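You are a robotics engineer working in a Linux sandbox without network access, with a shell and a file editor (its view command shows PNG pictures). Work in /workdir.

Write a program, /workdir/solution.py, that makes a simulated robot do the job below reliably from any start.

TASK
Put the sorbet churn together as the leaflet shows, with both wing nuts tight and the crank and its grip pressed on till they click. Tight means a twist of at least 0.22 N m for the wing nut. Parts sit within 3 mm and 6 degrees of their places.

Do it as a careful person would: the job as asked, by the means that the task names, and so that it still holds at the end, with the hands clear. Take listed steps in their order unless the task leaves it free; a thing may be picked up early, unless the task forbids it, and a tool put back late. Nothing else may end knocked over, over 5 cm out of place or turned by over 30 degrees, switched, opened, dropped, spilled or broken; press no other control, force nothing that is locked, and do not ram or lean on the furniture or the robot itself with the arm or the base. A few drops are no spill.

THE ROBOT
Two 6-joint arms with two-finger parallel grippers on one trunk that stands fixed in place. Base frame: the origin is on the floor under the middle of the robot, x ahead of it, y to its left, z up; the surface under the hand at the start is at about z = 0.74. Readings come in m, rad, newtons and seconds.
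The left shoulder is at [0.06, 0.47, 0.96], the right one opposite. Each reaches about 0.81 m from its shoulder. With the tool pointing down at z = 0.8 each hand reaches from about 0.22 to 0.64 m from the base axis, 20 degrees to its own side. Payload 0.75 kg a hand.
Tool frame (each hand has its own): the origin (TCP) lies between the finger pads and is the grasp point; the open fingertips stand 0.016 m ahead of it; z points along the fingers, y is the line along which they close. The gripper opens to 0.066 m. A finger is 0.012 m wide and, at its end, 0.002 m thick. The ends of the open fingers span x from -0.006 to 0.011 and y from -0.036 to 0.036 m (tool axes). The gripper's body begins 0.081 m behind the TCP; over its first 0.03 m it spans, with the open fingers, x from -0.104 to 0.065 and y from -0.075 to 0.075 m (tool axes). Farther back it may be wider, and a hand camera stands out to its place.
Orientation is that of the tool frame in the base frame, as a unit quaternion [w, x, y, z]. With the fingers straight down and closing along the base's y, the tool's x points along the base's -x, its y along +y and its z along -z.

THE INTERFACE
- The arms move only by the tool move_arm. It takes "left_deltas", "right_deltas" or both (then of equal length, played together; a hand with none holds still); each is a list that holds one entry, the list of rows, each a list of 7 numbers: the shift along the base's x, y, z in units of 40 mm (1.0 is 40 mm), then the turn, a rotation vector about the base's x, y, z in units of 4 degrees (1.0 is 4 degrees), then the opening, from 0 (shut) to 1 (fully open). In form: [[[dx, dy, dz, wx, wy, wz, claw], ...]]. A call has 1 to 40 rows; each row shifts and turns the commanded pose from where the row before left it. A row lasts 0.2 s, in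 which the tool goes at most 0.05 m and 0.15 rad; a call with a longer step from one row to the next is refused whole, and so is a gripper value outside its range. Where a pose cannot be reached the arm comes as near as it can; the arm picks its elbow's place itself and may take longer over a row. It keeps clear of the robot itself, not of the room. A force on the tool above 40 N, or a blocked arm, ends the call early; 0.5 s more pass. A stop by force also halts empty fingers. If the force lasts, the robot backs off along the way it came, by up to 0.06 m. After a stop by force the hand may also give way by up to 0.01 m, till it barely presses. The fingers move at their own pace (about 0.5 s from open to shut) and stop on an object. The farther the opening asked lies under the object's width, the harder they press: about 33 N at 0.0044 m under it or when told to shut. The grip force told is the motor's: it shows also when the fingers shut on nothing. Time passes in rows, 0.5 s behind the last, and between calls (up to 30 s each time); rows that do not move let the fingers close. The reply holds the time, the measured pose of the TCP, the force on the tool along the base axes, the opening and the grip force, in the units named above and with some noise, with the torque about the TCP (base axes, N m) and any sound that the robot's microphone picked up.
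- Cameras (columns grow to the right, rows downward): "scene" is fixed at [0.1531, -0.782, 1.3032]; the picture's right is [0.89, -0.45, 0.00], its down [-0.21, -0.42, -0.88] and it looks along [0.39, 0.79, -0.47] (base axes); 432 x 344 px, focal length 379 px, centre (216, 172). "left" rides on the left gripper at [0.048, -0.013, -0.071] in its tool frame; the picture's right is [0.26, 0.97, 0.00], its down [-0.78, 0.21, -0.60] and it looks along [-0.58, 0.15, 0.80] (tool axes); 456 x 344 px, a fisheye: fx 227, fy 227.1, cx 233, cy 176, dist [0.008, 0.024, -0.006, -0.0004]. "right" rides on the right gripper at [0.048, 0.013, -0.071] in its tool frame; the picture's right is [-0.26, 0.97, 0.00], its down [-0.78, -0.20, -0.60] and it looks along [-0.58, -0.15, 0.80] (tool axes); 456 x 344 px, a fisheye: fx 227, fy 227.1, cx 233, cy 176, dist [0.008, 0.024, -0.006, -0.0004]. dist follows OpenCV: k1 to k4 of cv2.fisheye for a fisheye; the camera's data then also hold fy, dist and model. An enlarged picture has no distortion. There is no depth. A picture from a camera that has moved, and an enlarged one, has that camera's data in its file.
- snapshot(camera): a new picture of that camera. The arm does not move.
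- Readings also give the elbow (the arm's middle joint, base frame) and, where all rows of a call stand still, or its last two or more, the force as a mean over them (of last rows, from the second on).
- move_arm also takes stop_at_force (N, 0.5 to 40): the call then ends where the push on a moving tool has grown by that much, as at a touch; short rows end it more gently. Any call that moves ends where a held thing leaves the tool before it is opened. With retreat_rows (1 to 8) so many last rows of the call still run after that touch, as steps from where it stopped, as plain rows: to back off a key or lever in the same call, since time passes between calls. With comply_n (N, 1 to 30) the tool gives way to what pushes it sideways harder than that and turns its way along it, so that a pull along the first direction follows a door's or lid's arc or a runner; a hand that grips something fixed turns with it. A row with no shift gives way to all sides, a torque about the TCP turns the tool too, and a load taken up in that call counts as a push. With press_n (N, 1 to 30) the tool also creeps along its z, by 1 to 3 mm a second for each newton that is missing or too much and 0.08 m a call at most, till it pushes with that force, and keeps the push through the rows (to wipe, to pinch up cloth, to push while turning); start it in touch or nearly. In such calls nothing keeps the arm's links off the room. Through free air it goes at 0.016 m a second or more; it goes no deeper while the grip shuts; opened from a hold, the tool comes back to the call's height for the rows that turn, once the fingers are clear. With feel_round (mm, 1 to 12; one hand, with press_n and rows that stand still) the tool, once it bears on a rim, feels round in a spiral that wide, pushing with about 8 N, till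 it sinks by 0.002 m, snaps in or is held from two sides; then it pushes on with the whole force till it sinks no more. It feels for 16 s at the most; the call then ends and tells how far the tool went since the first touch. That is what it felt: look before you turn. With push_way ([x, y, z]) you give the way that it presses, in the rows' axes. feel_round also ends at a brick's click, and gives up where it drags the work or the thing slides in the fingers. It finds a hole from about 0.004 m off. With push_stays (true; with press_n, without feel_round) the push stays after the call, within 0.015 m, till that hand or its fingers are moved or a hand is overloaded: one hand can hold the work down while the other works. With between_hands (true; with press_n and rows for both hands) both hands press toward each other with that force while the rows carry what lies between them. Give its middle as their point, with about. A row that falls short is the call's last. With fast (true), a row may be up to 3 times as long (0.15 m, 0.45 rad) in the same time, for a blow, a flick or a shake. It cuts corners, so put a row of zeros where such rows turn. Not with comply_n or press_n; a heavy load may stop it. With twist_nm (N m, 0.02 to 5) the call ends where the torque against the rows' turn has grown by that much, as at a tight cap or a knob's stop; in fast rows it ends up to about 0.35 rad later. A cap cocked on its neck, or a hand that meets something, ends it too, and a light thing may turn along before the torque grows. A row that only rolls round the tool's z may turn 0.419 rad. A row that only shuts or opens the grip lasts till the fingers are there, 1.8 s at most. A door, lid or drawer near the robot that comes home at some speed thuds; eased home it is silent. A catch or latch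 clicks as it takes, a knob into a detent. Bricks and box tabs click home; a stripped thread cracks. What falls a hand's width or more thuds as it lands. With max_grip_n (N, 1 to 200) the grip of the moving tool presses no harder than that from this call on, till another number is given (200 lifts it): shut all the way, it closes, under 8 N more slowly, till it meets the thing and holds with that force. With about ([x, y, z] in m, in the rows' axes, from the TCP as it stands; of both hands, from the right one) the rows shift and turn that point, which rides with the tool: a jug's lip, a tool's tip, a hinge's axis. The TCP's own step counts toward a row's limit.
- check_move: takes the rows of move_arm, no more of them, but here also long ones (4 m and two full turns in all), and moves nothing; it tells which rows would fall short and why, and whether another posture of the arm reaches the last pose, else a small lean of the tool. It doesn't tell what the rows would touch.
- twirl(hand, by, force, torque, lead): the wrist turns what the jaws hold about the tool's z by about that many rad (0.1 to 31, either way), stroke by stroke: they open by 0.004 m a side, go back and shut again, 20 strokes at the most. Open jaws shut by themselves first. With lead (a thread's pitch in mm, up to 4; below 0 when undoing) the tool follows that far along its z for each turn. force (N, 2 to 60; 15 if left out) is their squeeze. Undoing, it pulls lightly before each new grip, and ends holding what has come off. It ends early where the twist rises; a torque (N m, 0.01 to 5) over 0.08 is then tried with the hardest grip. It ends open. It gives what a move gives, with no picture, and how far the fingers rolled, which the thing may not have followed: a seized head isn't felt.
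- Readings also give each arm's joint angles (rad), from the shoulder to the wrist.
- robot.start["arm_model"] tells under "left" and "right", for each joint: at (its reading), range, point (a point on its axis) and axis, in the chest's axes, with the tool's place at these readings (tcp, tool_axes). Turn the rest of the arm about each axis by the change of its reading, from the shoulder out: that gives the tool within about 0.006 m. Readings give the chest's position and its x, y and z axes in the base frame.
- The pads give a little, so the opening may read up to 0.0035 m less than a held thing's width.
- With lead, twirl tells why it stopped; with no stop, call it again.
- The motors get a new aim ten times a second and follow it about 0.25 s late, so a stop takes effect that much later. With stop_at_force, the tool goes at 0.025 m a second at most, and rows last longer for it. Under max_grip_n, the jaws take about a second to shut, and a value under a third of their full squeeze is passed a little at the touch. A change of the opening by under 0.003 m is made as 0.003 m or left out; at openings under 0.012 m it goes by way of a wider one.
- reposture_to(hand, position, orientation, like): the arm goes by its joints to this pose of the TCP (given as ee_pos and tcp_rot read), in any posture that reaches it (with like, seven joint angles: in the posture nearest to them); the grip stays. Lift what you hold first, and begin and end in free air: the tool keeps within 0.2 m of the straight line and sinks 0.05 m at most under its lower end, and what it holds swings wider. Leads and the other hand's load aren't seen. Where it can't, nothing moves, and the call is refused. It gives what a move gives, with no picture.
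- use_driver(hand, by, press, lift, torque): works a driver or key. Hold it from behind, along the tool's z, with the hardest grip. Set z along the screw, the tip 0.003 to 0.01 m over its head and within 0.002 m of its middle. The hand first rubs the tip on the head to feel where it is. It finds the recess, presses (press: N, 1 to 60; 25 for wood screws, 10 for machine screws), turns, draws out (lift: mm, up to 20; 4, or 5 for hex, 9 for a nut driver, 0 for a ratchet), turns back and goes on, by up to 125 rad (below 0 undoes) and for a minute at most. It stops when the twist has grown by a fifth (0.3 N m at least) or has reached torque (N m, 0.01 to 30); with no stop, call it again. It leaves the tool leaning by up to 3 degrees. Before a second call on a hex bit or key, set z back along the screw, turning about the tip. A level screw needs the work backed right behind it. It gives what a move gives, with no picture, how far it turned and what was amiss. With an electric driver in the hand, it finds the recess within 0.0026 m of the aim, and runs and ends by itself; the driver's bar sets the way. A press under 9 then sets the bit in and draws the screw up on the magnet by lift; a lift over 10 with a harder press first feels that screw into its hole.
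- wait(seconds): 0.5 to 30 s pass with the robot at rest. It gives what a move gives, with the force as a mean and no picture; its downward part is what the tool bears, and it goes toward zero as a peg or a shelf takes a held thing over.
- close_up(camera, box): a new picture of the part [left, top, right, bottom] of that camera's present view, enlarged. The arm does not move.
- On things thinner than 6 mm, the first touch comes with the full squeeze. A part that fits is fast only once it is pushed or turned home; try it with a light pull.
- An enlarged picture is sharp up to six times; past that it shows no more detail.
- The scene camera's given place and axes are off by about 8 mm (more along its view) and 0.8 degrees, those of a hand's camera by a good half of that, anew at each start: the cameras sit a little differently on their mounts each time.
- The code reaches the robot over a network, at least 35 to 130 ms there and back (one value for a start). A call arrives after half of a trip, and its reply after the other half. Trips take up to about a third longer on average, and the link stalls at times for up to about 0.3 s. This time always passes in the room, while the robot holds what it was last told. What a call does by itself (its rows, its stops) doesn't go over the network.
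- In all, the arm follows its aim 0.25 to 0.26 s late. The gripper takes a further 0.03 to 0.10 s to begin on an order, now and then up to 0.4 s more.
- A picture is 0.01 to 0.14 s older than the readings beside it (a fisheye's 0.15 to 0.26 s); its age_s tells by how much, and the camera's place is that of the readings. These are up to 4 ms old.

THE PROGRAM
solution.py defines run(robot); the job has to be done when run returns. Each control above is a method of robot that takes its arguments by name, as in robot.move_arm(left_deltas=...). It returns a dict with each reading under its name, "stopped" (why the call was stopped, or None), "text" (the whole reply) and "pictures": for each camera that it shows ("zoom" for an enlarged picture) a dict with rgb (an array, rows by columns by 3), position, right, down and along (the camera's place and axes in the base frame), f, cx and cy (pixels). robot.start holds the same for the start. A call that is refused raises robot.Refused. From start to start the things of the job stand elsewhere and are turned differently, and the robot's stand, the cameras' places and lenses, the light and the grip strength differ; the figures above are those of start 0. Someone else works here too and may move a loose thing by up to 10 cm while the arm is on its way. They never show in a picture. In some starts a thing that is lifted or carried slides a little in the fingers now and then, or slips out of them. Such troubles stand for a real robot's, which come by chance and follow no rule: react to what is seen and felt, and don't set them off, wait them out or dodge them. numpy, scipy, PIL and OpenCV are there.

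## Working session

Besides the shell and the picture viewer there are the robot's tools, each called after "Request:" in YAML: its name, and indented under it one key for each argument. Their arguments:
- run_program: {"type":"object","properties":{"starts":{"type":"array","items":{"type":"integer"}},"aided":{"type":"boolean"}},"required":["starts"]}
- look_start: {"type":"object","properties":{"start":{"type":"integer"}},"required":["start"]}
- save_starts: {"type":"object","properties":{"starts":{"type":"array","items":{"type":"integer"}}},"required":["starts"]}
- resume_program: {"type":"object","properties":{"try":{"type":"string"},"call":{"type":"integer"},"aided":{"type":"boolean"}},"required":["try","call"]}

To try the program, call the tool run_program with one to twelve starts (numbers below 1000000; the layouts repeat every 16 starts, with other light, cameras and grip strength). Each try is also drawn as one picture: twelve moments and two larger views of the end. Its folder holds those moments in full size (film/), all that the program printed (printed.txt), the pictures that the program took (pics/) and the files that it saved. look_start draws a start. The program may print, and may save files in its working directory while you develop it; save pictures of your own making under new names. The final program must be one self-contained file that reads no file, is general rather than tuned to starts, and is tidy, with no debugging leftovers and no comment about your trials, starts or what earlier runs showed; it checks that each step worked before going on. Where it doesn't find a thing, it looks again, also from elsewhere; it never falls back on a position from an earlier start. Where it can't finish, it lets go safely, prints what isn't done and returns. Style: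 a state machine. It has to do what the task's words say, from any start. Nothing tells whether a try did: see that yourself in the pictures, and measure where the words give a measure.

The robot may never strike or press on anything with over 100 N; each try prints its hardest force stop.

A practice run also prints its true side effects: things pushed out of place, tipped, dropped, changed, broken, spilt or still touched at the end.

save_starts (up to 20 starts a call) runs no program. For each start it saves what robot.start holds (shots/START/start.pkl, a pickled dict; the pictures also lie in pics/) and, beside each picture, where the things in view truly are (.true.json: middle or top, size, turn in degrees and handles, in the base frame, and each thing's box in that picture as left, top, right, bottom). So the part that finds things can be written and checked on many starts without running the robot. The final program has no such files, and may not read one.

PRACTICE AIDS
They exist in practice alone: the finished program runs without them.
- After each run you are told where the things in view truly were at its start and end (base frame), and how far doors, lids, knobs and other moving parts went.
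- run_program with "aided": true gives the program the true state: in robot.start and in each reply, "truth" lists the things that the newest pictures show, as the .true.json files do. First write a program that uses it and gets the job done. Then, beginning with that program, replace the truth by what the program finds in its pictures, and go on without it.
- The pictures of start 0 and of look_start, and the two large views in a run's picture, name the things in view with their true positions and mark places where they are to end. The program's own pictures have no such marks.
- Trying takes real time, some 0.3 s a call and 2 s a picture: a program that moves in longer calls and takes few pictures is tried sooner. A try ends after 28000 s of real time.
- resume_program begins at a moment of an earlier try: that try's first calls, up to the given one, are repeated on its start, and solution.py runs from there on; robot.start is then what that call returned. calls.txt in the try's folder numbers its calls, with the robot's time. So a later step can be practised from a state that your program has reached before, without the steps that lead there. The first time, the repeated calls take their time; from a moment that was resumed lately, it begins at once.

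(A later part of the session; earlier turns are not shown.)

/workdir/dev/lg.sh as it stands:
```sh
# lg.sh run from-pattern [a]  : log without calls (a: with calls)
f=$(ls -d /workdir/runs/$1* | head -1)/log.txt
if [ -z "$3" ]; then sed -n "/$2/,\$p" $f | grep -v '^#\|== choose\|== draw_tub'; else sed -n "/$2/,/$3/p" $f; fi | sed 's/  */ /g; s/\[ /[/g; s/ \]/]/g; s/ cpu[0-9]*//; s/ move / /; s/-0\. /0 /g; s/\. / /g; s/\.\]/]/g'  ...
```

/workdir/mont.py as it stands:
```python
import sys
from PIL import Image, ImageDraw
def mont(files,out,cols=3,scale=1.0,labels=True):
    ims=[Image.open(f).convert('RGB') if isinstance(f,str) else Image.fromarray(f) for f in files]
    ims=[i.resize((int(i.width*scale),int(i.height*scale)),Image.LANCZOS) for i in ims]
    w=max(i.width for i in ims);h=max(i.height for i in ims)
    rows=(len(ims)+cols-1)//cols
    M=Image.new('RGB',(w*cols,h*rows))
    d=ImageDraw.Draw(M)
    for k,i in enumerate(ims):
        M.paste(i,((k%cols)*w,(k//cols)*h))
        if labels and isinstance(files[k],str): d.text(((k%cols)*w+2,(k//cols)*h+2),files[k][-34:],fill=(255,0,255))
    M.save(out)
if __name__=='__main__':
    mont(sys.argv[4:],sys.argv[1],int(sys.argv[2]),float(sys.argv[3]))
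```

```bash
cd /workdir && grep -n '== \|tub q' runs/013_start0/log.txt | sed -n '/== pick/,$p' | grep -v 'choose\|set_down' | cut -c1-150 | tail -14;  bash dev/lg.sh 013_start2 '== insert' '== choose' | head -64
```

```text
219:  fit100 #215 tub q0.55 n247 d[ 1.4  1.1  1.4  0.1 -0.3  0.3] sd[0.3 0.5 0.2 0.2 0.1 0.1] at[608.   58.2 741.4] y90.1
239:  fit101 #237 tub q0.40 n666 d[-0.5  1.6 -0.  -0.1 -0.3  1.6] sd[0.3 0.3 0.3 0.1 0.1 0.1] at[ 414.9 -121.2  740. ] y57.9
241:== draw_tub #237 cpu31
242:== pick pack right cost2.8 lean1/0 [ 439.3 -258.1]->[ 525.9 -235.6] #237 cpu32
263:== draw_tub #259 cpu32
265:  fit106 #262 tub q0.22 n409 d[ 4.9 -1.4 -5.8 -0.1 -0.8  3.1] sd[0.5 0.4 0.3 0.2 0.3 0.2] at[ 419.8 -122.6  734.2] y61.0
269:  fit107 #271 tub q0.59 n1126 d[ 1.1  0.2  0.3  0.2 -0.2  0.2] sd[0.3 0.3 0.2 0.1 0.1 0.1] at[ 417.2 -111.1  740.3] y155.6
271:== draw_tub #271 cpu34
273:  fit108 #274 tub q0.48 n212 d[-0.1 -3.2  0.9 -0.8  0.2 -0. ] sd[0.4 0.4 0.3 0.2 0.2 0.1] at[ 417.  -114.3  741.2] y155.6
290:  fit109 #293 tub q0.38 n594 d[-1.7 -0.4 -1.  -0.  -0.1  0.9] sd[0.3 0.3 0.3 0.1 0.1 0.1] at[ 401.3 -119.5  739. ] y78.7
292:== draw_tub #293 cpu35
293:== pick pack right cost2.8 lean1/0 [ 527.1 -236. ]->[ 357.2 -494. ] #293 cpu36
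313:== draw_tub #314 cpu37
315:  fit114 #317 tub q0.47 n236 d[-0.6  2.2  2.2  0.2  0.  -0.2] sd[0.3 0.5 0.3 0.2 0.2 0.2] at[ 400.7 -117.3  741.1] y78.5
== insert #242
#243 t344 l n9 d[20.2 204.5 85] p[327.5 165.5 1131.9] F[11.1, -5.3, 3.8] gap27.2 
#244 t348 r n15 d[81 264.8 109.2] p[395 -137.4 1030.3] F[-12.8, -11.7, -7.1] gap3.2 
 fit104 #246 tub q0.60 n64 d[0.3 -0.8 0 0.1 0 -0.1] sd[0.7 0.7 0.9 0.3 0.3 0.2] at[377.2 -97.5 739.7] y148.5
 fit105 #248 tub q0.54 n339 d[-1.9 1.6 0.4 0.3 0.6 0.1] sd[0.2 0.4 0.4 0.1 0.1 0.1] at[375 -95.2 740.2] y148.8
 fit106 #248 can q0.63 n541 d[0.6 0.2 0 -0.3 -0.2 -0.4] sd[0.2 0.3 0.4 0.2 0.2 2] at[373.7 -99.2 905.6] y-17.0
#249 t352 r n1 d[1.9 1.6 -8.9] p[398.4 -133.6 1023] F[4.2, 4.5, 3.2] gap3.2 
#250 t353 r n1 d[-1.3 -2 -5.5] p[397.7 -134.5 1015.2] F[6.4, 6.2, 3.1] gap3.2 
#251 t353 r n1 d[-0.6 -1.1 0.3] p[398.1 -136.5 1010.8] F[11.0, 9.5, 2.3] gap3.2 
#252 t354 r n1 d[-1 0.9 4.7] p[397.7 -136.4 1010.3] F[16.0, 15.4, 2.1] gap3.2 
#253 t355 r n1 d[-0.6 0.8 5.2] p[396.7 -136.2 1011.1] F[3.2, 3.4, -9.2] gap3.2 
#254 t356 r n1 d[0.4 0.6 4.4] p[396.6 -136.4 1014.4] F[3.1, 3.3, -8.3] gap3.2 
#255 t357 r n1 d[0.5 0.8 1.1] p[396.5 -135.9 1015.8] F[2.8, 3.6, -7.8] gap3.2 
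#256 t358 r n5 d[0.7 0.4 -39.3] p[398 -133.7 985] F[9.3, 8.7, -0.8] gap3.2 
#257 t360 r n6 d[-0.6 -1.8 -48.5] p[396 -135.6 947.2] F[-2.0, -1.3, 0.2] gap3.2 
#258 t362 r n5 d[1.6 0.2 -35.6] p[396.5 -135 912.1] F[2.0, 1.6, 3.4] gap3.2 
#259 t362 r n1 d[1.1 -0.4 -13.5] p[397 -134.9 898.7] F[1.0, 1.5, 2.7] gap3.2 
#260 t363 r n1 d[0.6 -0.5 -0.1] p[397.4 -135.9 898.2] F[2.6, 2.2, 2.2] gap3.2 
#261 t364 r n1 d[0.2 0.5 0.4] p[397.9 -135.8 897.9] F[0.2, 0.1, 2.2] gap3.2 
 fit107 #263 tub q0.63 n73 d[-0.2 0.5 -0.1 0.2 0 0.1] sd[0.4 0.3 0.3 0.2 0.2 0.2] at[376.7 -96.2 739.6] y148.7
 fit108 #264 tub q0.54 n331 d[-2.1 1.7 -0.6 0.4 0.5 0.1] sd[0.3 0.4 0.4 0.1 0.1 0.1] at[374.8 -95 739.1] y148.7
 fit109 #264 can q0.71 n406 d[0.3 -0.8 -0.5 -0.3 0 -0.2] sd[0.8 0.6 0.3 0.3 0.3 2] at[377.6 -97.5 772.6] y-16.8
#265 t367 r n1 d[-0.5 0.7 -3.9] p[398.4 -135.3 894.5] F[2.0, 1.5, 2.8] gap3.2 
#266 t367 r n1 d[-0.7 0.2 -0.9] p[398 -135.8 891.9] F[3.0, 2.9, 2.2] gap3.2 
#267 t368 r n1 d[-0.3 0.7 1.7] p[397.7 -135.8 891.7] F[-4.2, -4.2, -1.7] gap3.2 
#268 t369 r n1 d[0 0.7 1.9] p[396.6 -136.2 891.7] F[-7.6, -7.7, -3.5] gap3.2 
#269 t370 r n1 d[1.1 1.1 1.9] p[397.1 -136.1 893.5] F[-10.1, -10.8, -4.4] gap3.2 
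#270 t371 r n2 d[0.8 1 -21.9] p[400.3 -134.3 882.7] F[2.1, 0.0, 13.7] gap3.2 
== let_go #270
#271 t372 r n1 d[0 0 0] p[400.9 -133 879.9] F[2.2, 0.9, 4.7] gap19.2 
#272 t374 r n6 d[-0.5 -1.2 60.3] p[397.6 -136.3 921.3] F[1.4, 1.5, -8.3] gap19.2 
 fit110 #274 tub q0.60 n142 d[-0.5 0.1 -0.1 0.4 0.1 0.1] sd[0.4 0.4 0.2 0.2 0.2 0.1] at[376.3 -96.6 739.6] y148.7
 fit111 #275 tub q0.54 n337 d[-2.8 1.7 -1.6 0.4 0.7 0] sd[0.3 0.4 0.4 0.1 0.1 0.1] at[374.1 -95 738.1] y148.6
 fit112 #275 can q0.73 n385 d[-2.9 -1.2 -0.1 -0.3 0.5 -0] sd[0.7 0.5 0.2 0.2 0.3 3] at[377.9 -96.1 757.8] y-16.1
== choose #275
== insert #289
#290 t390 l n1 d[0 0 0] p[325.9 166.9 1133.9] F[1.7, -1.0, 0.2] gap27.2 
#291 t395 r n19 d[-192.1 160.6 103.4] p[307 -115.4 1061.9] F[0.5, 1.2, 0.9] gap20.3 
 fit115 #293 tub q0.47 n277 d[1.4 0.8 1.2 0.1 -0.2 -0.2] sd[0.3 0.5 0.5 0.2 0.1 0.1] at[378.3 -95.9 740.9] y148.4
 fit116 #295 tub q0.55 n410 d[-2.2 1.6 0.2 0.2 0.6 0.1] sd[0.3 0.4 0.4 0.1 0.1 0.1] at[374.7 -95.1 740] y148.7
 fit117 #295 pack q0.44 n512 d[-1.5 1.5 -0.5 0.2 -0.1 -0.6] sd[0.2 0.4 0.3 0.2 0.1 0.2] at[306.2 -112.3 910.1] y-167.2
#296 t399 r n1 d[-0.5 -0.5 -13.6] p[306.8 -114.6 1045.8] F[4.8, 5.2, 2.3] gap20.3 
#297 t400 r n1 d[-0.4 -0.8 -1.7] p[306.2 -113.9 1038.9] F[9.0, 11.4, 3.5] gap20.3 
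#298 t400 r n1 d[0.2 -1.5 3.2] p[305.2 -115 1038] F[11.1, 15.1, 2.8] gap20.3 
#299 t401 r n1 d[1.2 -0.4 4.1] p[304.8 -115.8 1038.1] F[1.9, 4.1, -8.5] gap20.3 
#300 t402 r n1 d[1.6 0.4 4] p[306.2 -116.1 1042.2] F[0.3, 0.4, -11.1] gap20.3 
#301 t403 r n1 d[0.2 0.7 -0.1] p[307 -115.8 1043.2] F[4.4, 6.2, -4.0] gap20.3 
#302 t404 r n1 d[-0.6 0.4 -1.1] p[307.2 -115.4 1043.5] F[4.6, 7.5, -1.6] gap20.3 
#303 t405 r n5 d[-0.7 0.1 -40.4] p[306.8 -115.7 1004.9] F[8.3, 11.1, -1.0] gap20.3 
#304 t407 r n5 d[-0.1 0.4 -41.8] p[305.4 -117.1 974.1] F[1.2, 2.8, 3.1] gap20.3 
#305 t409 r n5 d[1.5 1.9 -35.9] p[306.3 -115.5 939] F[1.9, 1.1, 3.5] gap20.3 
#306 t409 r n1 d[0.6 0.3 -13.8] p[307.1 -114.5 925.3] F[1.0, 1.4, 2.5] gap20.3 
 fit118 #308 tub q0.40 n168 d[0.3 0.7 0.3 0.2 -0.1 -0.1] sd[0.5 0.5 0.4 0.2 0.2 0.2] at[377.2 -96 740.1] y148.6
 fit119 #309 tub q0.56 n318 d[-2.3 1.6 -0.5 0.3 0.6 0.2] sd[0.3 0.3 0.4 0.1 0.1 0.1] at[374.6 -95.1 739.3] y148.9
 fit120 #309 pack q0.43 n229 d[3.9 -2.5 -1.5 -1 -1.1 -0.1] sd[0.9 1 0.4 0.4 0.4 0.3] at[311.8 -115.5 772.2] y-166.5
#310 t412 r n1 d[-1.1 -0.6 -3.4] p[305.9 -115.4 919.3] F[2.8, 4.6, 1.1] gap20.3 
#311 t413 r n1 d[0.1 0 1.8] p[306.7 -116.2 918.6] F[4.8, 7.4, 0.6] gap20.3 
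#312 t414 r n1 d[-0.7 0.8 2.5] p[306.7 -116.2 918.6] F[1.6, 1.2, -4.7] gap20.3 
#313 t414 r n1 d[-0.7 0.8 2.5] p[306.5 -116.1 918.7] F[3.9, 3.4, -6.9] gap20.3 
#314 t415 r n1 d[-0.5 0.7 2.4] p[306.2 -116.1 918.9] F[2.2, 1.9, -8.5] gap20.3 
#315 t416 r n2 d[0 0.7 -19.8] p[306 -113.9 910.9] F[1.1, 0.8, 2.9] gap20.3 
== let_go #315
#316 t417 r n1 d[0 0 0] p[306.2 -113 910.6] F[2.9, 2.7, 4.0] gap37.2 
#317 t419 r n6 d[-0.2 -1.5 60.3] p[303.9 -115.1 959.3] F[-0.8, -1.1, -6.4] gap37.2 
```

View /workdir/runs/013_start2/film.png

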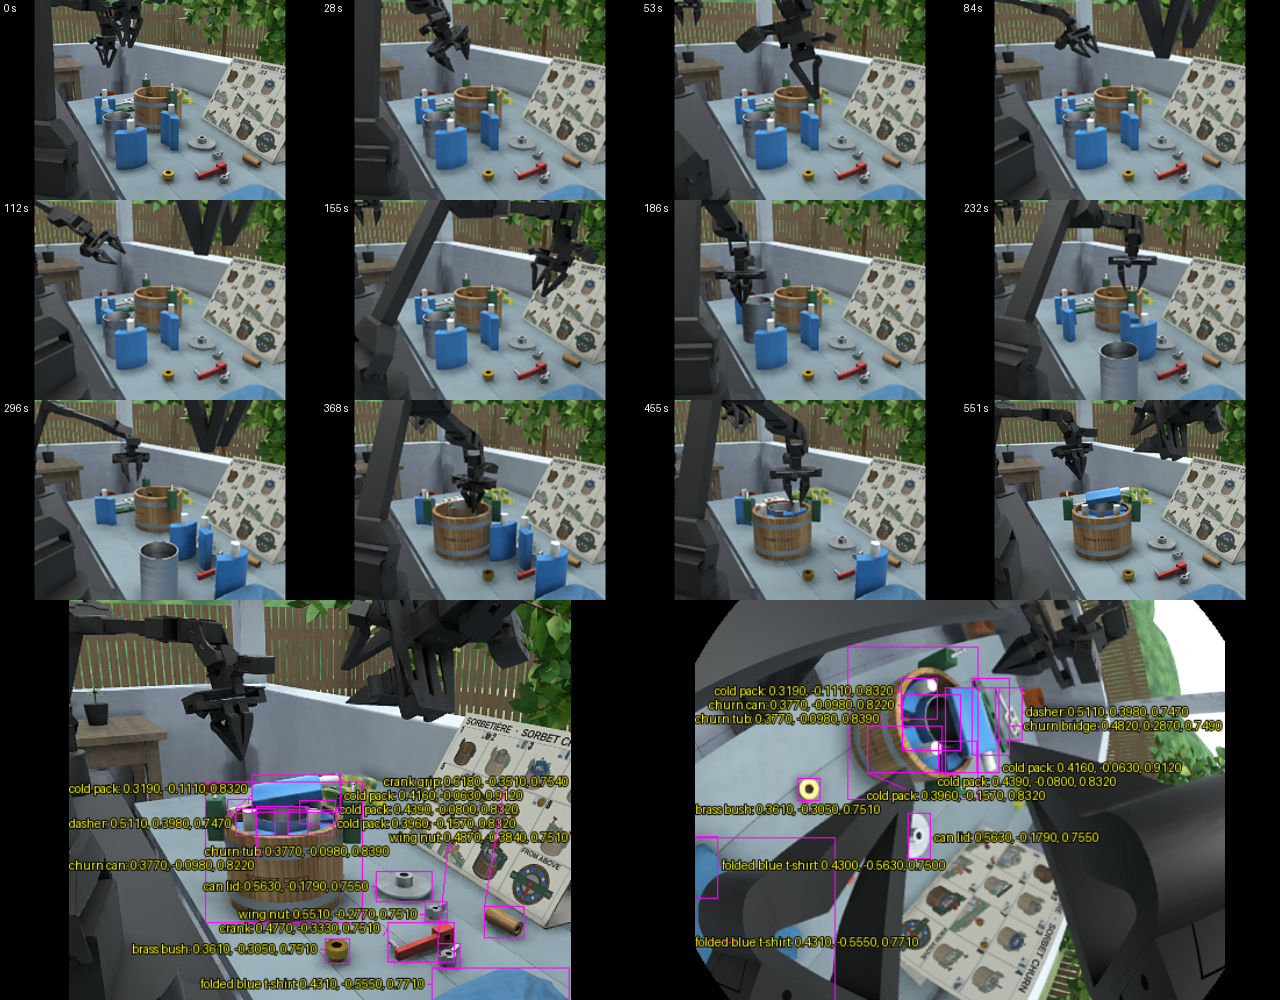

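```bash
cd /workdir && grep 'pack q\|== pick' runs/013_start2/log.txt | tail -24 | sed 's/sd\[[^]]*\]//; s/  */ /g' | cut -c1-120; tail -32 runs/013_start2/log.txt | grep '^#' | tail -9| sed 's/  */ /g'| cut -c1-120; sed -n '226,236p' runs/013_start0/log.txt | sed 's/  */ /g'; python3 mont.py v/a.png 2 0.75 runs/013_start2/fits/{106,117,120}_*.jpg $(ls runs/013_start2/fits/*pack.jpg | tail -1)
```

```text
 fit99 #205 pack q0.43 n355 d[-0.3 0.3 0.8 0.4 -0.1 -0.7] at[ 493.6 -275.3 740.8] y149.3
== pick can right cost0.0 lean0/0 [ 306.8 -358. ]->[376.8 -96.7] #231 cpu37
== pick pack right cost0.0 lean0/0 [ 493.6 -275.3]->[ 307.8 -113.4] #275 cpu39
 fit113 #278 pack q0.43 n336 d[ 0.6 -0.9 -2.5 -0.5 0.9 0.3] at[ 494.2 -276.2 738.4] y149.6
 fit114 #289 pack q0.41 n335 d[ 1. 0.8 0.3 0.3 0. -0. ] at[ 489. -278.9 786.3] y149.7
 fit117 #295 pack q0.44 n512 d[-1.5 1.5 -0.5 0.2 -0.1 -0.6] at[ 306.2 -112.3 910.1] y-167.2
 fit120 #309 pack q0.43 n229 d[ 3.9 -2.5 -1.5 -1. -1.1 -0.1] at[ 311.8 -115.5 772.2] y-166.5
 fit123 #320 pack q0.69 n78 d[-0.4 0.6 -1.7 -1. 0.6 -0. ] at[ 308.2 -109.7 756.7] y-167.1
== pick pack right cost0.0 lean1/0 [ 458.2 -228.1]->[ 393.5 -165.7] #320 cpu41
 fit124 #323 pack q0.42 n350 d[ 0.6 -0.3 -1.6 -0.2 0.2 0.5] at[ 458.7 -228.4 739.8] y-89.9
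 fit125 #331 pack q0.35 n356 d[ 0.7 1.6 -0.4 0.3 -0.3 -0.1] at[ 450.7 -232.8 783.5] y-90.0
 fit128 #337 pack q0.47 n388 d[-1. 1.1 0.7 -0.6 -0. -1.4] at[ 387. -165.1 907.5] y-77.6
 fit131 #355 pack q0.42 n235 d[ -2.4 -10.7 -1.5 -3.7 1.3 -3.4] at[ 390.8 -176.2 771.4] y-79.9
 fit134 #366 pack q0.65 n68 d[ 0.7 0.1 -5.3 -1. 1.4 -0. ] at[ 400.9 -164.3 757.8] y-75.4
== pick pack right cost0.7 lean20/20 [ 456.5 -444.6]->[445.8 -80. ] #366 cpu43
 fit135 #369 pack q0.43 n406 d[ 0.7 0.6 -0.2 -0.3 -0.2 -0.1] at[ 457.2 -444. 739.6] y-90.1
 fit136 #377 pack q0.38 n426 d[ 1.1 0.4 1. -0. -0.1 0.3] at[ 449.9 -446.4 791.6] y-90.0
 fit139 #383 pack q0.49 n442 d[ 0.7 2.5 -0.2 0.1 0.1 4.1] at[440.5 -81.6 900.7] y18.0
 fit142 #398 pack q0.37 n243 d[ 1.7 -2.1 0.9 -0.8 -0.7 -0.3] at[447.6 -82.6 772.2] y13.2
 fit145 #409 pack q0.66 n79 d[-0.9 -1.3 -0.4 0.3 -0.3 0. ] at[446.7 -75.9 757.6] y13.7
== pick pack left cost1.4 lean20/20 [328.1 176.5]->[360.1 -27.7] #409 cpu44
 fit146 #413 pack q0.47 n413 d[ 0.8 1. 0.7 -0.2 -0.1 -0.5] at[328.9 177.5 741.3] y45.4
 fit147 #421 pack q0.42 n398 d[ 0.5 -0.8 0.2 -0.4 -0.4 0.1] at[321.6 182.4 790.8] y45.3
 fit150 #427 pack q0.46 n652 d[-3.1 4.3 -0.5 2.7 1.7 0.8] at[334.9 -25.7 910.3] y105.1
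#433 t548 move l n1 d[-3.9 -1.8 -1.4] p[ 357. -22.3 1039.6] F[9.8, -5.1, 17.0] gap22.0 
#434 t548 move l n1 d[0.8 1.4 1.3] p[ 356.4 -22.3 1039.6] F[13.5, -11.6, 20.2] gap22.0 
#435 t550 move l n5 d[ 1.7 1.5 -37.7] p[330.9 -30.2 983.7] F[0.2, -0.9, 0.1] gap0.0 stopped in row 5 (left hand): the he
#222 t295 move l n1 d[-0.7 0.4 1.6] p[514.4 79.2 866.8] F[3.7, -3.5, -1.1] gap27.0 
#223 t296 move l n1 d[0. 0. 0.] p[513.5 78.1 866.8] F[-3.8, 1.5, -0.6] gap11.1 
#224 t296 move l n1 d[ 0. 0. 18.] p[510.9 81.3 867.1] F[-5.5, 2.2, -8.6] gap11.1 
#225 t299 move l n9 d[ -5.6 -73.7 -4.2] p[497.1 4.5 869.5] F[-18.8, 14.7, -2.3] gap12.0 
#226 t301 move l n9 d[ 7.3 -50.9 2.7] p[506.5 -50.4 872.5] F[5.7, -8.4, -1.6] gap11.4 
#227 t304 move l n9 d[-56.9 -25.7 0.7] p[492. -47.2 872.8] F[26.8, -19.2, -3.8] gap10.8 
#228 t306 move l n8 d[-74.2 -39.3 1.2] p[435.4 -79.3 871.9] F[20.1, -14.0, -2.8] gap10.8 
#229 t308 move l n8 d[-58.2 -30.8 1. ] p[ 373.9 -115.8 873.1] F[6.5, 8.0, -5.4] gap10.8 
#230 t310 move l n8 d[ 43.5 -49.3 3.6] p[ 358.5 -187.2 875.2] F[-2.8, 4.9, -2.8] gap14.7 ['left hand out of reach, approached as far as the arm can: row 8 (row 8: joint 2 at its end (1 is at the shoulder); short by 0.01 m and 0.017 rad)']
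#231 t311 move l n1 d[-12.9 7.7 -16.7] p[ 346.9 -187.8 883.7] F[8.5, -25.6, 6.6] gap13.5 
#232 t312 move l n1 d[0. 0. 0.] p[ 345.3 -183. 873.7] F[-8.7, 24.2, 0.0] gap26.7 
```

View /workdir/v/a.png

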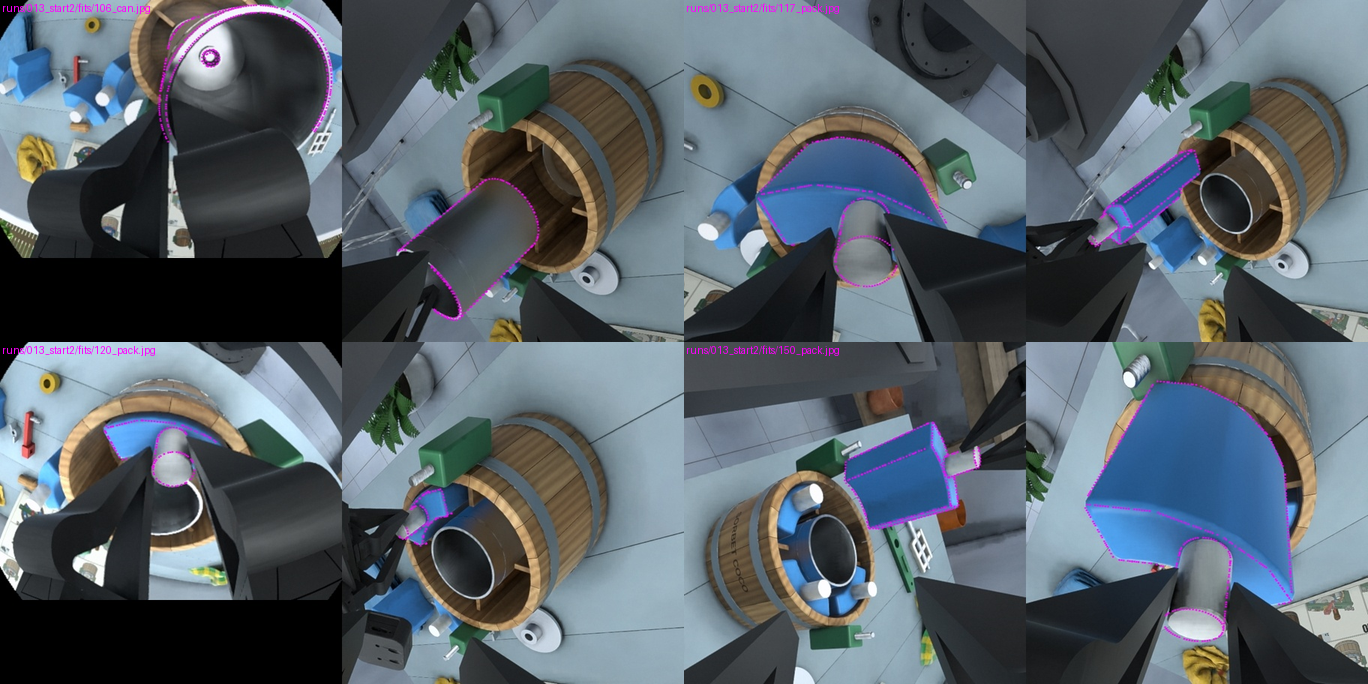

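```bash
cd /workdir && ls && wc -l src/*.py dev/*.py && cat src/a_geometry.py
```

```text
build.py
dev
mont.py
pics
runs
shots
solution.py
src
start0
v
   142 src/a_geometry.py
   267 src/b_shapes.py
   310 src/c_vision.py
   132 src/d_arm.py
   206 src/e_plan.py
   228 src/f_bench.py
   199 src/g_hands.py
   129 src/h_churn.py
    83 src/i_job.py
    79 dev/ba.py
     1 dev/cfg.py
    17 dev/dv.py
     7 dev/e1.py
    14 dev/e2.py
     6 dev/ed.py
    54 dev/exp.py
    60 dev/hook.py
    44 dev/kin.py
    26 dev/lay.py
    45 dev/models.py
    30 dev/off.py
  1696 dev/prog.py
    13 dev/show.py
    60 dev/sim.py
    37 dev/t1.py
    41 dev/t10.py
    20 dev/t11.py
    14 dev/t2.py
    11 dev/t20.py
     9 dev/t21.py
    19 dev/t22.py
    13 dev/t23.py
    10 dev/t24.py
    10 dev/t25.py
    18 dev/t26.py
    30 dev/t3.py
    19 dev/t4.py
     9 dev/t5.py
    16 dev/t6.py
    17 dev/t7.py
    35 dev/t8.py
     8 dev/t9.py
   241 dev/vis.py
  4425 total
"""Puts the sorbet churn together.

The hand cameras first calibrate the arms on the tub and find the parts. The tub is drawn to where the right hand
can stand upright over both studs. Then each part is picked up, measured in the fingers, lined up by sight, set in
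its place and checked. `Job` at the end of the file is the state machine; lengths are metres unless marked mm.
"""
import collections
import itertools

import cv2
import numpy as np
from scipy.linalg import block_diag
from scipy.optimize import least_squares
from scipy.spatial import ConvexHull
from scipy.spatial.transform import Rotation

cv2.setNumThreads(1)
MM, DEG = 1e-3, np.pi / 180
TABLE = .74
UP = np.array([0., 0., 1.])
HANDS = ('right', 'left')


class Trouble(Exception):
    """A step that did not work as it should."""


# ---------------------------------------------------------------------------------------------------- geometry

def norm(v):
    return np.linalg.norm(v, axis=-1)


def unit(v):
    return v / (norm(v)[..., None] + 1e-12)


def wrap(angle, period=2 * np.pi):
    return (angle + period / 2) % period - period / 2


def both(size):
    return -size, size


def frame(R=np.eye(3), p=(0, 0, 0)):
    R, p = np.asarray(R, float), np.asarray(p, float)
    M = np.zeros(np.broadcast_shapes(R.shape[:-2], p.shape[:-1]) + (4, 4))
    M[..., :3, :3], M[..., :3, 3], M[..., 3, 3] = R, p, 1
    return M


def shift(x=0., y=0., z=0.):
    return frame(p=np.stack(np.broadcast_arrays(x, y, z), -1))


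def turn(axis, angle):
    """Frames turned about the x, y or z axis."""
    i, j = {'x': (1, 2), 'y': (2, 0), 'z': (0, 1)}[axis]
    M = np.tile(np.eye(4), np.shape(angle) + (1, 1))
    M[..., i, i] = M[..., j, j] = np.cos(angle)
    M[..., j, i], M[..., i, j] = np.sin(angle), -np.sin(angle)
    return M


def inv(M):
    R = np.swapaxes(M[..., :3, :3], -1, -2)
    return frame(R, -(R @ M[..., :3, 3:])[..., 0])


def move(M, points):
    """The points carried by each of the frames."""
    points = np.asarray(points, float)
    offset = M[..., :3, 3] if points.ndim == 1 else M[..., None, :3, 3]
    return points @ np.swapaxes(M[..., :3, :3], -1, -2) + offset


def nudged(M, step):
    """M shifted by step[:3] and turned about its own origin by step[3:], both in the outer frame's axes."""
    return frame(Rotation.from_rotvec(step[3:]).as_matrix() @ M[:3, :3], M[:3, 3] + step[:3])


def offset(A, B):
    """The step that nudges A into B."""
    turned = Rotation.from_matrix(B[..., :3, :3] @ np.swapaxes(A[..., :3, :3], -1, -2))
    return np.concatenate([B[..., :3, 3] - A[..., :3, 3], turned.as_rotvec()], -1)


def raised(M, height):
    return shift(z=height) @ M


def backed(tool, length):
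    return tool @ shift(z=-length)


def heading(v):
    return np.arctan2(v[..., 1], v[..., 0])


def slant(v):
    """The angle between a direction and straight up."""
    return np.arccos(np.clip(unit(v)[..., 2], -1, 1))


# -------------------------------------------------------------------------------------------------- kinematics

SHOULDER = {'left': np.array([.06, .47, .96]), 'right': np.array([.06, -.47, .96])}
SIDE = {'left': -1, 'right': 1}
ELBOW, FOREARM, WRIST = (.05955, .3), .3, .1998
Q_LOW = np.array([-2.9, -1.7, .55, -2.4, .3, -2.95])
Q_HIGH = np.array([2.9, 1.15, 2.95, 2.4, 2.05, 2.95])
DOWN = turn('y', np.pi)


def links(hand, q):
    """The frames of the upper arm, the forearm and the tool for joint angles q."""
    q, s = np.moveaxis(q, -1, 0), SIDE[hand]
    upper = frame(p=SHOULDER[hand]) @ turn('z', s * q[0]) @ turn('y', q[1])
    fore = upper @ shift(ELBOW[0], 0, ELBOW[1]) @ turn('y', q[2])
    wrist = fore @ shift(z=FOREARM) @ turn('z', s * q[3]) @ turn('y', q[4])
    return upper, fore, wrist @ turn('z', s * q[5]) @ shift(z=WRIST)


def forward(hand, q):
    return links(hand, q)[2]


def inverse(hand, M):
    """Joint angles for tool poses; a pose out of reach gives a stretched elbow, which `within` rejects."""
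    w = M[..., :3, 3] - WRIST * M[..., :3, 2] - SHOULDER[hand]
    upper, bend = np.hypot(*ELBOW), np.arctan2(*ELBOW)
    e = np.arccos(np.clip((norm(w) ** 2 - upper ** 2 - FOREARM ** 2) / (2 * upper * FOREARM), -1, 1))
    lift = slant(w) - np.arctan2(FOREARM * np.sin(e), upper + FOREARM * np.cos(e))
    W = turn('y', -lift - e) @ turn('z', -heading(w)) @ M
    s = SIDE[hand]
    return np.stack([s * heading(w), lift - bend, e + bend, s * heading(W[..., 2]), slant(W[..., :3, 2]),
                     s * np.arctan2(W[..., 2, 1], -W[..., 2, 0])], -1)


def within(q, spare=0.):
    return np.all((q > Q_LOW + spare) & (q < Q_HIGH - spare), -1)
```

```bash
cd /workdir && cat src/b_shapes.py
```

```text
# ------------------------------------------------------------------------------------------------------ shapes

COLOURS = ('blue', 'green', 'red', 'yellow', 'wood', 'pale', 'metal', 'dark')
SHARP = np.zeros((2, 3))


class Convex:
    """A convex piece: half-spaces, cut by a round wall about the z of its frame if it has a radius."""

    def __init__(self, planes, radius=None, pose=np.eye(4)):
        self.planes, self.radius, self.pose = np.array(planes, float), radius, pose
        self.lines, self.circles = [], []

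    def span(self, eye, points, grow):
        """Where the rays from eye to the points enter and leave the piece, as fractions of their length."""
        R, p = self.pose[:3, :3], self.pose[:3, 3]
        o, d = (eye - p) @ R, (points - eye) @ R
        rate = d @ self.planes[:, :3].T
        rate[rate == 0] = 1e-12
        t = (grow - self.planes[:, 3] - o @ self.planes[:, :3].T) / rate
        a, b = np.where(rate < 0, t, -9.).max(1), np.where(rate > 0, t, 9.).min(1)
        if self.radius:
            o, d = o[..., :2], d[:, :2] + 1e-9
            A, B = (d * d).sum(1), (d * o).sum(1)
            disc = B * B - A * ((o * o).sum(-1) - (self.radius + grow) ** 2)
            root = np.sqrt(np.maximum(disc, 0))
            a, b = np.maximum(a, (-B - root) / A), np.where(disc > 0, np.minimum(b, (root - B) / A), -9.)
        return a, b


def hull(corners, pose=np.eye(4)):
    """The convex piece with these corners (mm). A blunt edge carries its faces' normals: it shows only in outline."""
    corners = np.array(corners, float) * MM
    faces = ConvexHull(corners)
    piece = Convex(np.unique(faces.equations.round(7), axis=0), None, pose)
    for i, triangle in enumerate(faces.simplices):
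        for k, j in enumerate(faces.neighbors[i]):
            normals = faces.equations[[i, j], :3]
            if i < j and normals[0] @ normals[1] < .999:
                piece.lines.append((*corners[np.delete(triangle, k)], normals * (normals[0] @ normals[1] > .64)))
    return piece


def box(xs, ys, zs, pose=np.eye(4)):
    return hull(list(itertools.product(xs, ys, zs)), pose)


def rod(radius, bottom, top, x=0., rims=(True, True)):
    """An upright cylinder (mm); rims tells which of its two rims show as edges."""
    piece = Convex([(0, 0, -1, bottom * MM), (0, 0, 1, -top * MM)], radius * MM, shift(x * MM))
    piece.circles = [z * MM for z, shows in zip((bottom, top), rims) if shows]
    return piece


def bore(radius, bottom, top, x=0.):
    """A hole of which only the upper rim shows."""
    return rod(radius, bottom, top, x, (False, True))


def ring(radius, z, angles):
    return [(radius * np.cos(a * DEG), radius * np.sin(a * DEG), z) for a in angles]


class Shape:
    """Solids, each (colour, body, holes...), with points along their edges."""

    def __init__(self, solids, step=MM):
        self.solids, self.walls, runs, faces = solids, [], [], []

        def spread(length):
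            n = max(2, int(length / step))
            return (np.arange(n) + .5) / n

        for colour, body, *holes in solids:
            for piece in (body, *holes):
                own = [(a + np.outer(.04 + .92 * spread(norm(b - a)), b - a), unit(b - a), normals)
                       for a, b, normals in piece.lines]
                for z in piece.circles:
                    a = 2 * np.pi * spread(2 * np.pi * piece.radius)
                    own.append((np.c_[piece.radius * np.cos(a), piece.radius * np.sin(a), z + 0 * a],
                                np.c_[-np.sin(a), np.cos(a), 0 * a], SHARP))
                for p, d, normals in own:
                    faces += [normals @ piece.pose[:3, :3].T] * len(p)
                    runs.append((move(piece.pose, p), np.broadcast_to(d, p.shape) @ piece.pose[:3, :3].T,
                                 np.full(len(p), COLOURS.index(colour)), np.full(len(p), len(runs))))
            if body.radius:
                bottom, top = body.planes[0, 3], -body.planes[1, 3]
                self.walls.append((body, bottom + (top - bottom) * spread(top - bottom), COLOURS.index(colour)))
        self.fixed = [np.concatenate(column) for column in zip(*runs)]
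        self.points, self.faces = self.fixed[0], np.array(faces)
        self.middle = (self.points.min(0) + self.points.max(0)) / 2
        self.radius = norm(self.points - self.middle).max() + 2 * MM

    def edges(self, eye):
        """Edge points, directions, colours and edge numbers as seen from eye, with the outlines of round walls."""
        shown = (self.faces * (eye - self.points)[:, None]).sum(-1).prod(-1) <= 0
        runs = [[column[shown] for column in self.fixed]]
        for body, z, colour in self.walls:
            o = move(inv(body.pose), eye)
            half = np.arccos(min(1., body.radius / (norm(o[:2]) + 1e-9)))
            for a in heading(o) + np.array(both(half)) if half > .2 else ():
                points = move(body.pose @ turn('z', a), np.c_[body.radius + 0 * z, 0 * z, z])
                runs.append((points, np.tile(body.pose[:3, 2], (len(z), 1)), np.full(len(z), colour),
                             np.full(len(z), self.fixed[3][-1] + len(runs))))
        return [np.concatenate(column) for column in zip(*runs)]

    def strike(self, eye, points, grow=-.15 * MM):
        """How far along each ray from eye to a point the shape begins (1: it does not), and its colour there."""
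        first, colours = np.ones(len(points)), np.full(len(points), -1)
        eye = np.broadcast_to(eye, points.shape)
        d = points - eye
        t = np.clip((d * (self.middle - eye)).sum(1) / (d * d).sum(1), 0, 1)
        near = np.flatnonzero(norm(eye + t[:, None] * d - self.middle) < self.radius + max(grow, 0))
        eye, points = eye[near], points[near]
        for colour, body, *holes in self.solids if len(near) else ():
            a, b = body.span(eye, points, grow)
            a = np.maximum(a, 0)
            for hole in holes:
                into, out = hole.span(eye, points, max(-grow, 0) + 1e-6)
                a = np.where((into <= a) & (out > a), out, a)
            hit = (a < b) & (a < first[near])
            first[near[hit]], colours[near[hit]] = a[hit], COLOURS.index(colour)
        return first, colours

    def hides(self, pose, eye, points, grow=-.15 * MM):
        """Which of the points the shape hides from the eye when it stands at pose."""
        back = inv(pose)
        return self.strike(move(back, eye), move(back, points), grow)[0] < 1

    def from_above(self, pose, step):
        """The points where upright rays on a grid meet the shape, and its colours there."""
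        points = move(pose, self.points)
        low, high = points.min(0) - MM, points.max(0) + MM
        x, y = np.meshgrid(*[np.arange(low[k] + .6 * step, high[k], step) for k in range(2)])
        top, bottom = (np.c_[x.ravel(), y.ravel(), np.full(x.size, z)] for z in (high[2], low[2]))
        t, colours = self.strike(move(inv(pose), top), move(inv(pose), bottom), 0)
        return (top + t[:, None] * (bottom - top))[t < 1], colours[t < 1]


def tub_shape():
    inside = rod(86, 12, 140, rims=(False, False))
    return Shape([('wood', rod(97, 0, 140), bore(86, 12, 140)),
                  ('wood', rod(97.7, 19, 36), inside), ('wood', rod(97.7, 105, 122), inside)]
                 + [('green', box((k * 97.5, k * 125.4), both(13), (100, 170))) for k in both(1)]
                 + [('metal', bore(3.8, 170, 198, k * STUD / MM)) for k in both(1)]
                 + [('wood', box((54, 86), both(3), (12, 121), turn('z', k * np.pi / 2))) for k in range(4)], 2 * MM)


def pack_shape():
    facets = np.linspace(-34.4, 34.4, 5)
    body = hull([p for z in (0, 115) for p in ring(84.4, z, facets) + ring(58.2, z, both(34.4))], shift(-CAP))
    body.lines = [(a, b, normals) for a, b, normals in body.lines if min(a[0], b[0]) > .05 or a[1] * b[1] > 0]
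    hollow = rod(58.2, 0, 115, -CAP / MM, (False, False))
    for z in (0, 115):
        arc = np.array(ring(58.2, z, facets)) * MM
        body.lines += [(a, b, SHARP) for a, b in zip(arc, arc[1:])]
    return Shape([('blue', body, hollow), ('pale', rod(10.5, 115, 148))])


def nut_shape():
    wing = ((6.8, 3.8), (20.5, 9), (20.5, 22), (6.8, 17.3))
    return Shape([('metal', rod(10, 0, 16.2), bore(4.2, 0, 16.2))]
                 + [('metal', hull([(k * x, y, z) for y in both(2.7) for x, z in wing])) for k in both(1)])


def grip_shape():
    levels = [ring(r, z, np.arange(22.5, 360, 45)) for r, z in ((12.2, 0), (12.2, 28), (14.5, 41), (13.4, 50), (6.8, 55))]
    stem, head = hull(sum(levels[:2], [])), hull(sum(levels[1:], []))
    for piece in (stem, head):
        piece.lines = [line for line in piece.lines if not np.allclose((line[0][2], line[1][2]), 28 * MM)]
    return Shape([('wood', stem, rod(4.2, 0, 28, rims=(True, False))), ('wood', head)])


def dasher_shape():
    return Shape([('metal', rod(4.5, 0, 8)), ('metal', rod(6.5, 8, 180)), ('metal', box(both(4.6), both(4.6), (180, 198)))]
                 + [('pale', box((k * 29.2, k * 39.4), both(3), (12.5, 105))) for k in both(1)]
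                 + [('pale', box(both(29.2), both(3), (z - 5.5, z + 5.5))) for z in (22, 60, 98)])


STUD, CAP, PIN = .112, .071, .072
SHAPES = {
    'tub': tub_shape(), 'pack': pack_shape(), 'nut': nut_shape(), 'grip': grip_shape(), 'dasher': dasher_shape(),
    'can': Shape([('metal', rod(45, 0, 128), bore(42.2, 4, 128)), ('metal', bore(9.2, 4, 14), bore(6, 4, 14))]),
    'lid': Shape([('metal', rod(41, 0, 8, rims=(True, False)), rod(7.4, 0, 30, rims=(True, False))),
                  ('metal', rod(47, 8, 12), rod(7.4, 0, 30, rims=(False, False))),
                  ('metal', rod(15, 12, 30), bore(7.4, 0, 30))]),
    'bridge': Shape([('green', box(both(128), both(18), (0, 12)), rod(11, 0, 12),
                      *[rod(4.5, 0, 12, k * STUD / MM) for k in both(1)])]
                    + [('green', box((k * 34.5, k * 77.5), both(3.4), (12, 18))) for k in both(1)]),
    'bush': Shape([('yellow', rod(10, 0, 10, rims=(True, False)), rod(7.3, 0, 22, rims=(True, False))),
                   ('yellow', rod(16, 10, 22), bore(7.3, 0, 22))]),
    'crank': Shape([('red', box(both(13), both(13), (0, 18)), box(both(5.5), both(5.5), (0, 18))),
                    ('red', box((13, 81.5), both(7.3), (0, 9))), ('metal', rod(4, 9, 36, PIN / MM))]),
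}


def finger_shape():
    tip, neck, base, root = ([(x, y, z) for x in xs for y in ys] for xs, ys, z in (
        ((-5.2, 6), (1, 3.2), 17), ((-20, 21), (6.5, 22), -38), ((-28, 33), (8, 25), -53), ((-24, 26), (8, 25), -80)))
    return Shape([('dark', hull(tip + neck)), ('dark', hull(neck + base + root))], 7 * MM)


FINGER, OPEN = finger_shape(), .066
BODY = Shape([('dark', box(both(22), both(75), (-105, -78))), ('dark', box((38, 65), both(24), (-90, -64))),
              ('dark', box((-104, 40), both(32), (-235, -84)))], 20 * MM)


def fingers(tool, gap):
    """The two fingers of a tool as (shape, pose)."""
    return [(FINGER, tool @ np.diag([1., k, 1, 1]) @ shift(y=gap / 2)) for k in both(1)]


# ------------------------------------------------------------------------------------------------------- parts

def lying(shape, down):
    """The pose of a shape that rests, over the origin, on the face of its hull that is nearest to facing down."""
    normals = ConvexHull(shape.points).equations[:, :3]
    normal = normals[(normals @ unit(np.array(down, float))).argmax()]
    pose = frame(Rotation.align_vectors([-UP], [normal])[0].as_matrix())
    points = move(pose, shape.points)
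    return shift(*-(points.min(0) + points.max(0))[:2] / 2, -points[:, 2].min()) @ pose


def pinches(point, width, azimuths, leans, reach=6):
    """Grasps as (tool in the part's frame, width) that close level on a point (mm), from above or leaning.

    The point lies `reach` mm ahead of the TCP. At azimuth 0 the fingers close along the part's y.
    """
    return [(frame(p=np.array(point) * MM) @ turn('z', a * DEG) @ turn('y', -lean * DEG) @ DOWN @ shift(z=-reach * MM),
             width * MM) for a in azimuths for lean in leans]


class Kind:
    """What parts of one sort share: shape, turns about z that leave it alike, ways to rest and grasps."""

    def __init__(self, name, symmetry, usual, other, grasps):
        self.name, self.shape = name, SHAPES[name]
        self.alike = turn('z', np.arange(symmetry) * 2 * np.pi / symmetry)
        self.rests = [lying(self.shape, down) for down in usual + other]
        self.usual = self.rests[:len(usual)]
        self.grasps, self.widths = (np.array(column) for column in zip(*grasps))

    def yaws(self, rest):
        """The turns on the table under which a resting part looks different."""
        period = 360 / len(self.alike) if abs(rest[2, 2]) > .99 else 360
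        return np.arange(0, period, min(15, .3 / self.shape.radius) if period > 15 else 15) * DEG


FOOT, HEAD, LEANS = (0, 0, -1), (0, 0, 1), range(-35, 51, 5)
KINDS = {kind.name: kind for kind in (
    Kind('tub', 2, [FOOT], [], [(turn('z', a * DEG) @ grasp, width) for a in (-55, -40, -25, -11, 11, 25, 40, 55)
                                for grasp, width in pinches((0, 91.5, 130), 11, (0, 180), range(-30, 51, 10), 8)]),
    Kind('can', 24, [FOOT], [(1, 0, 0), HEAD], pinches((0, 43.6, 116), 3, (0, 180), LEANS)),
    Kind('pack', 1, [FOOT], [(1, 0, 0), (-1, 0, 0)], pinches((0, 0, 138), 21, range(0, 360, 15), range(-40, 51, 10), 11)),
    Kind('dasher', 2, [(0, 1, 0)], [], pinches((0, 0, 160), 13, (90,), range(-60, 61, 5), 13.5)
         + pinches((0, 0, 122), 13, (90,), (-90, -75, 75, 90), 12)),
    Kind('lid', 24, [FOOT], [HEAD], pinches((0, 0, 22), 30, (0,), LEANS, 9)),
    Kind('bridge', 2, [FOOT], [HEAD, (0, 1, 0)],
         [g for x in (0, -25, -50) for g in pinches((x, 0, 7), 36, (0,), LEANS, 12)]),
    Kind('bush', 24, [FOOT], [HEAD, (1, 0, -.5)], pinches((0, 0, 17), 32, (0,), LEANS, 12)),
    Kind('nut', 2, [FOOT], [(.4, 1, -.1), HEAD], pinches((0, 0, 10), 20, (0, -20, 20), LEANS, 10)
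         + pinches((0, 0, 15), 41, (90,), LEANS, 10)),
    Kind('crank', 1, [FOOT, (0, 1, 0), (0, -1, 0)], [HEAD], pinches((0, 0, 10), 26, (0, 180), LEANS, 10)
         + pinches((PIN / MM, 0, 27), 8, (90, 270), range(-90, 91, 5), 12)),
    Kind('grip', 8, [(1, 0, -.05)], [FOOT], pinches((0, 0, 24), 22.5, (0,), range(-90, 91, 5), 9)))}
```

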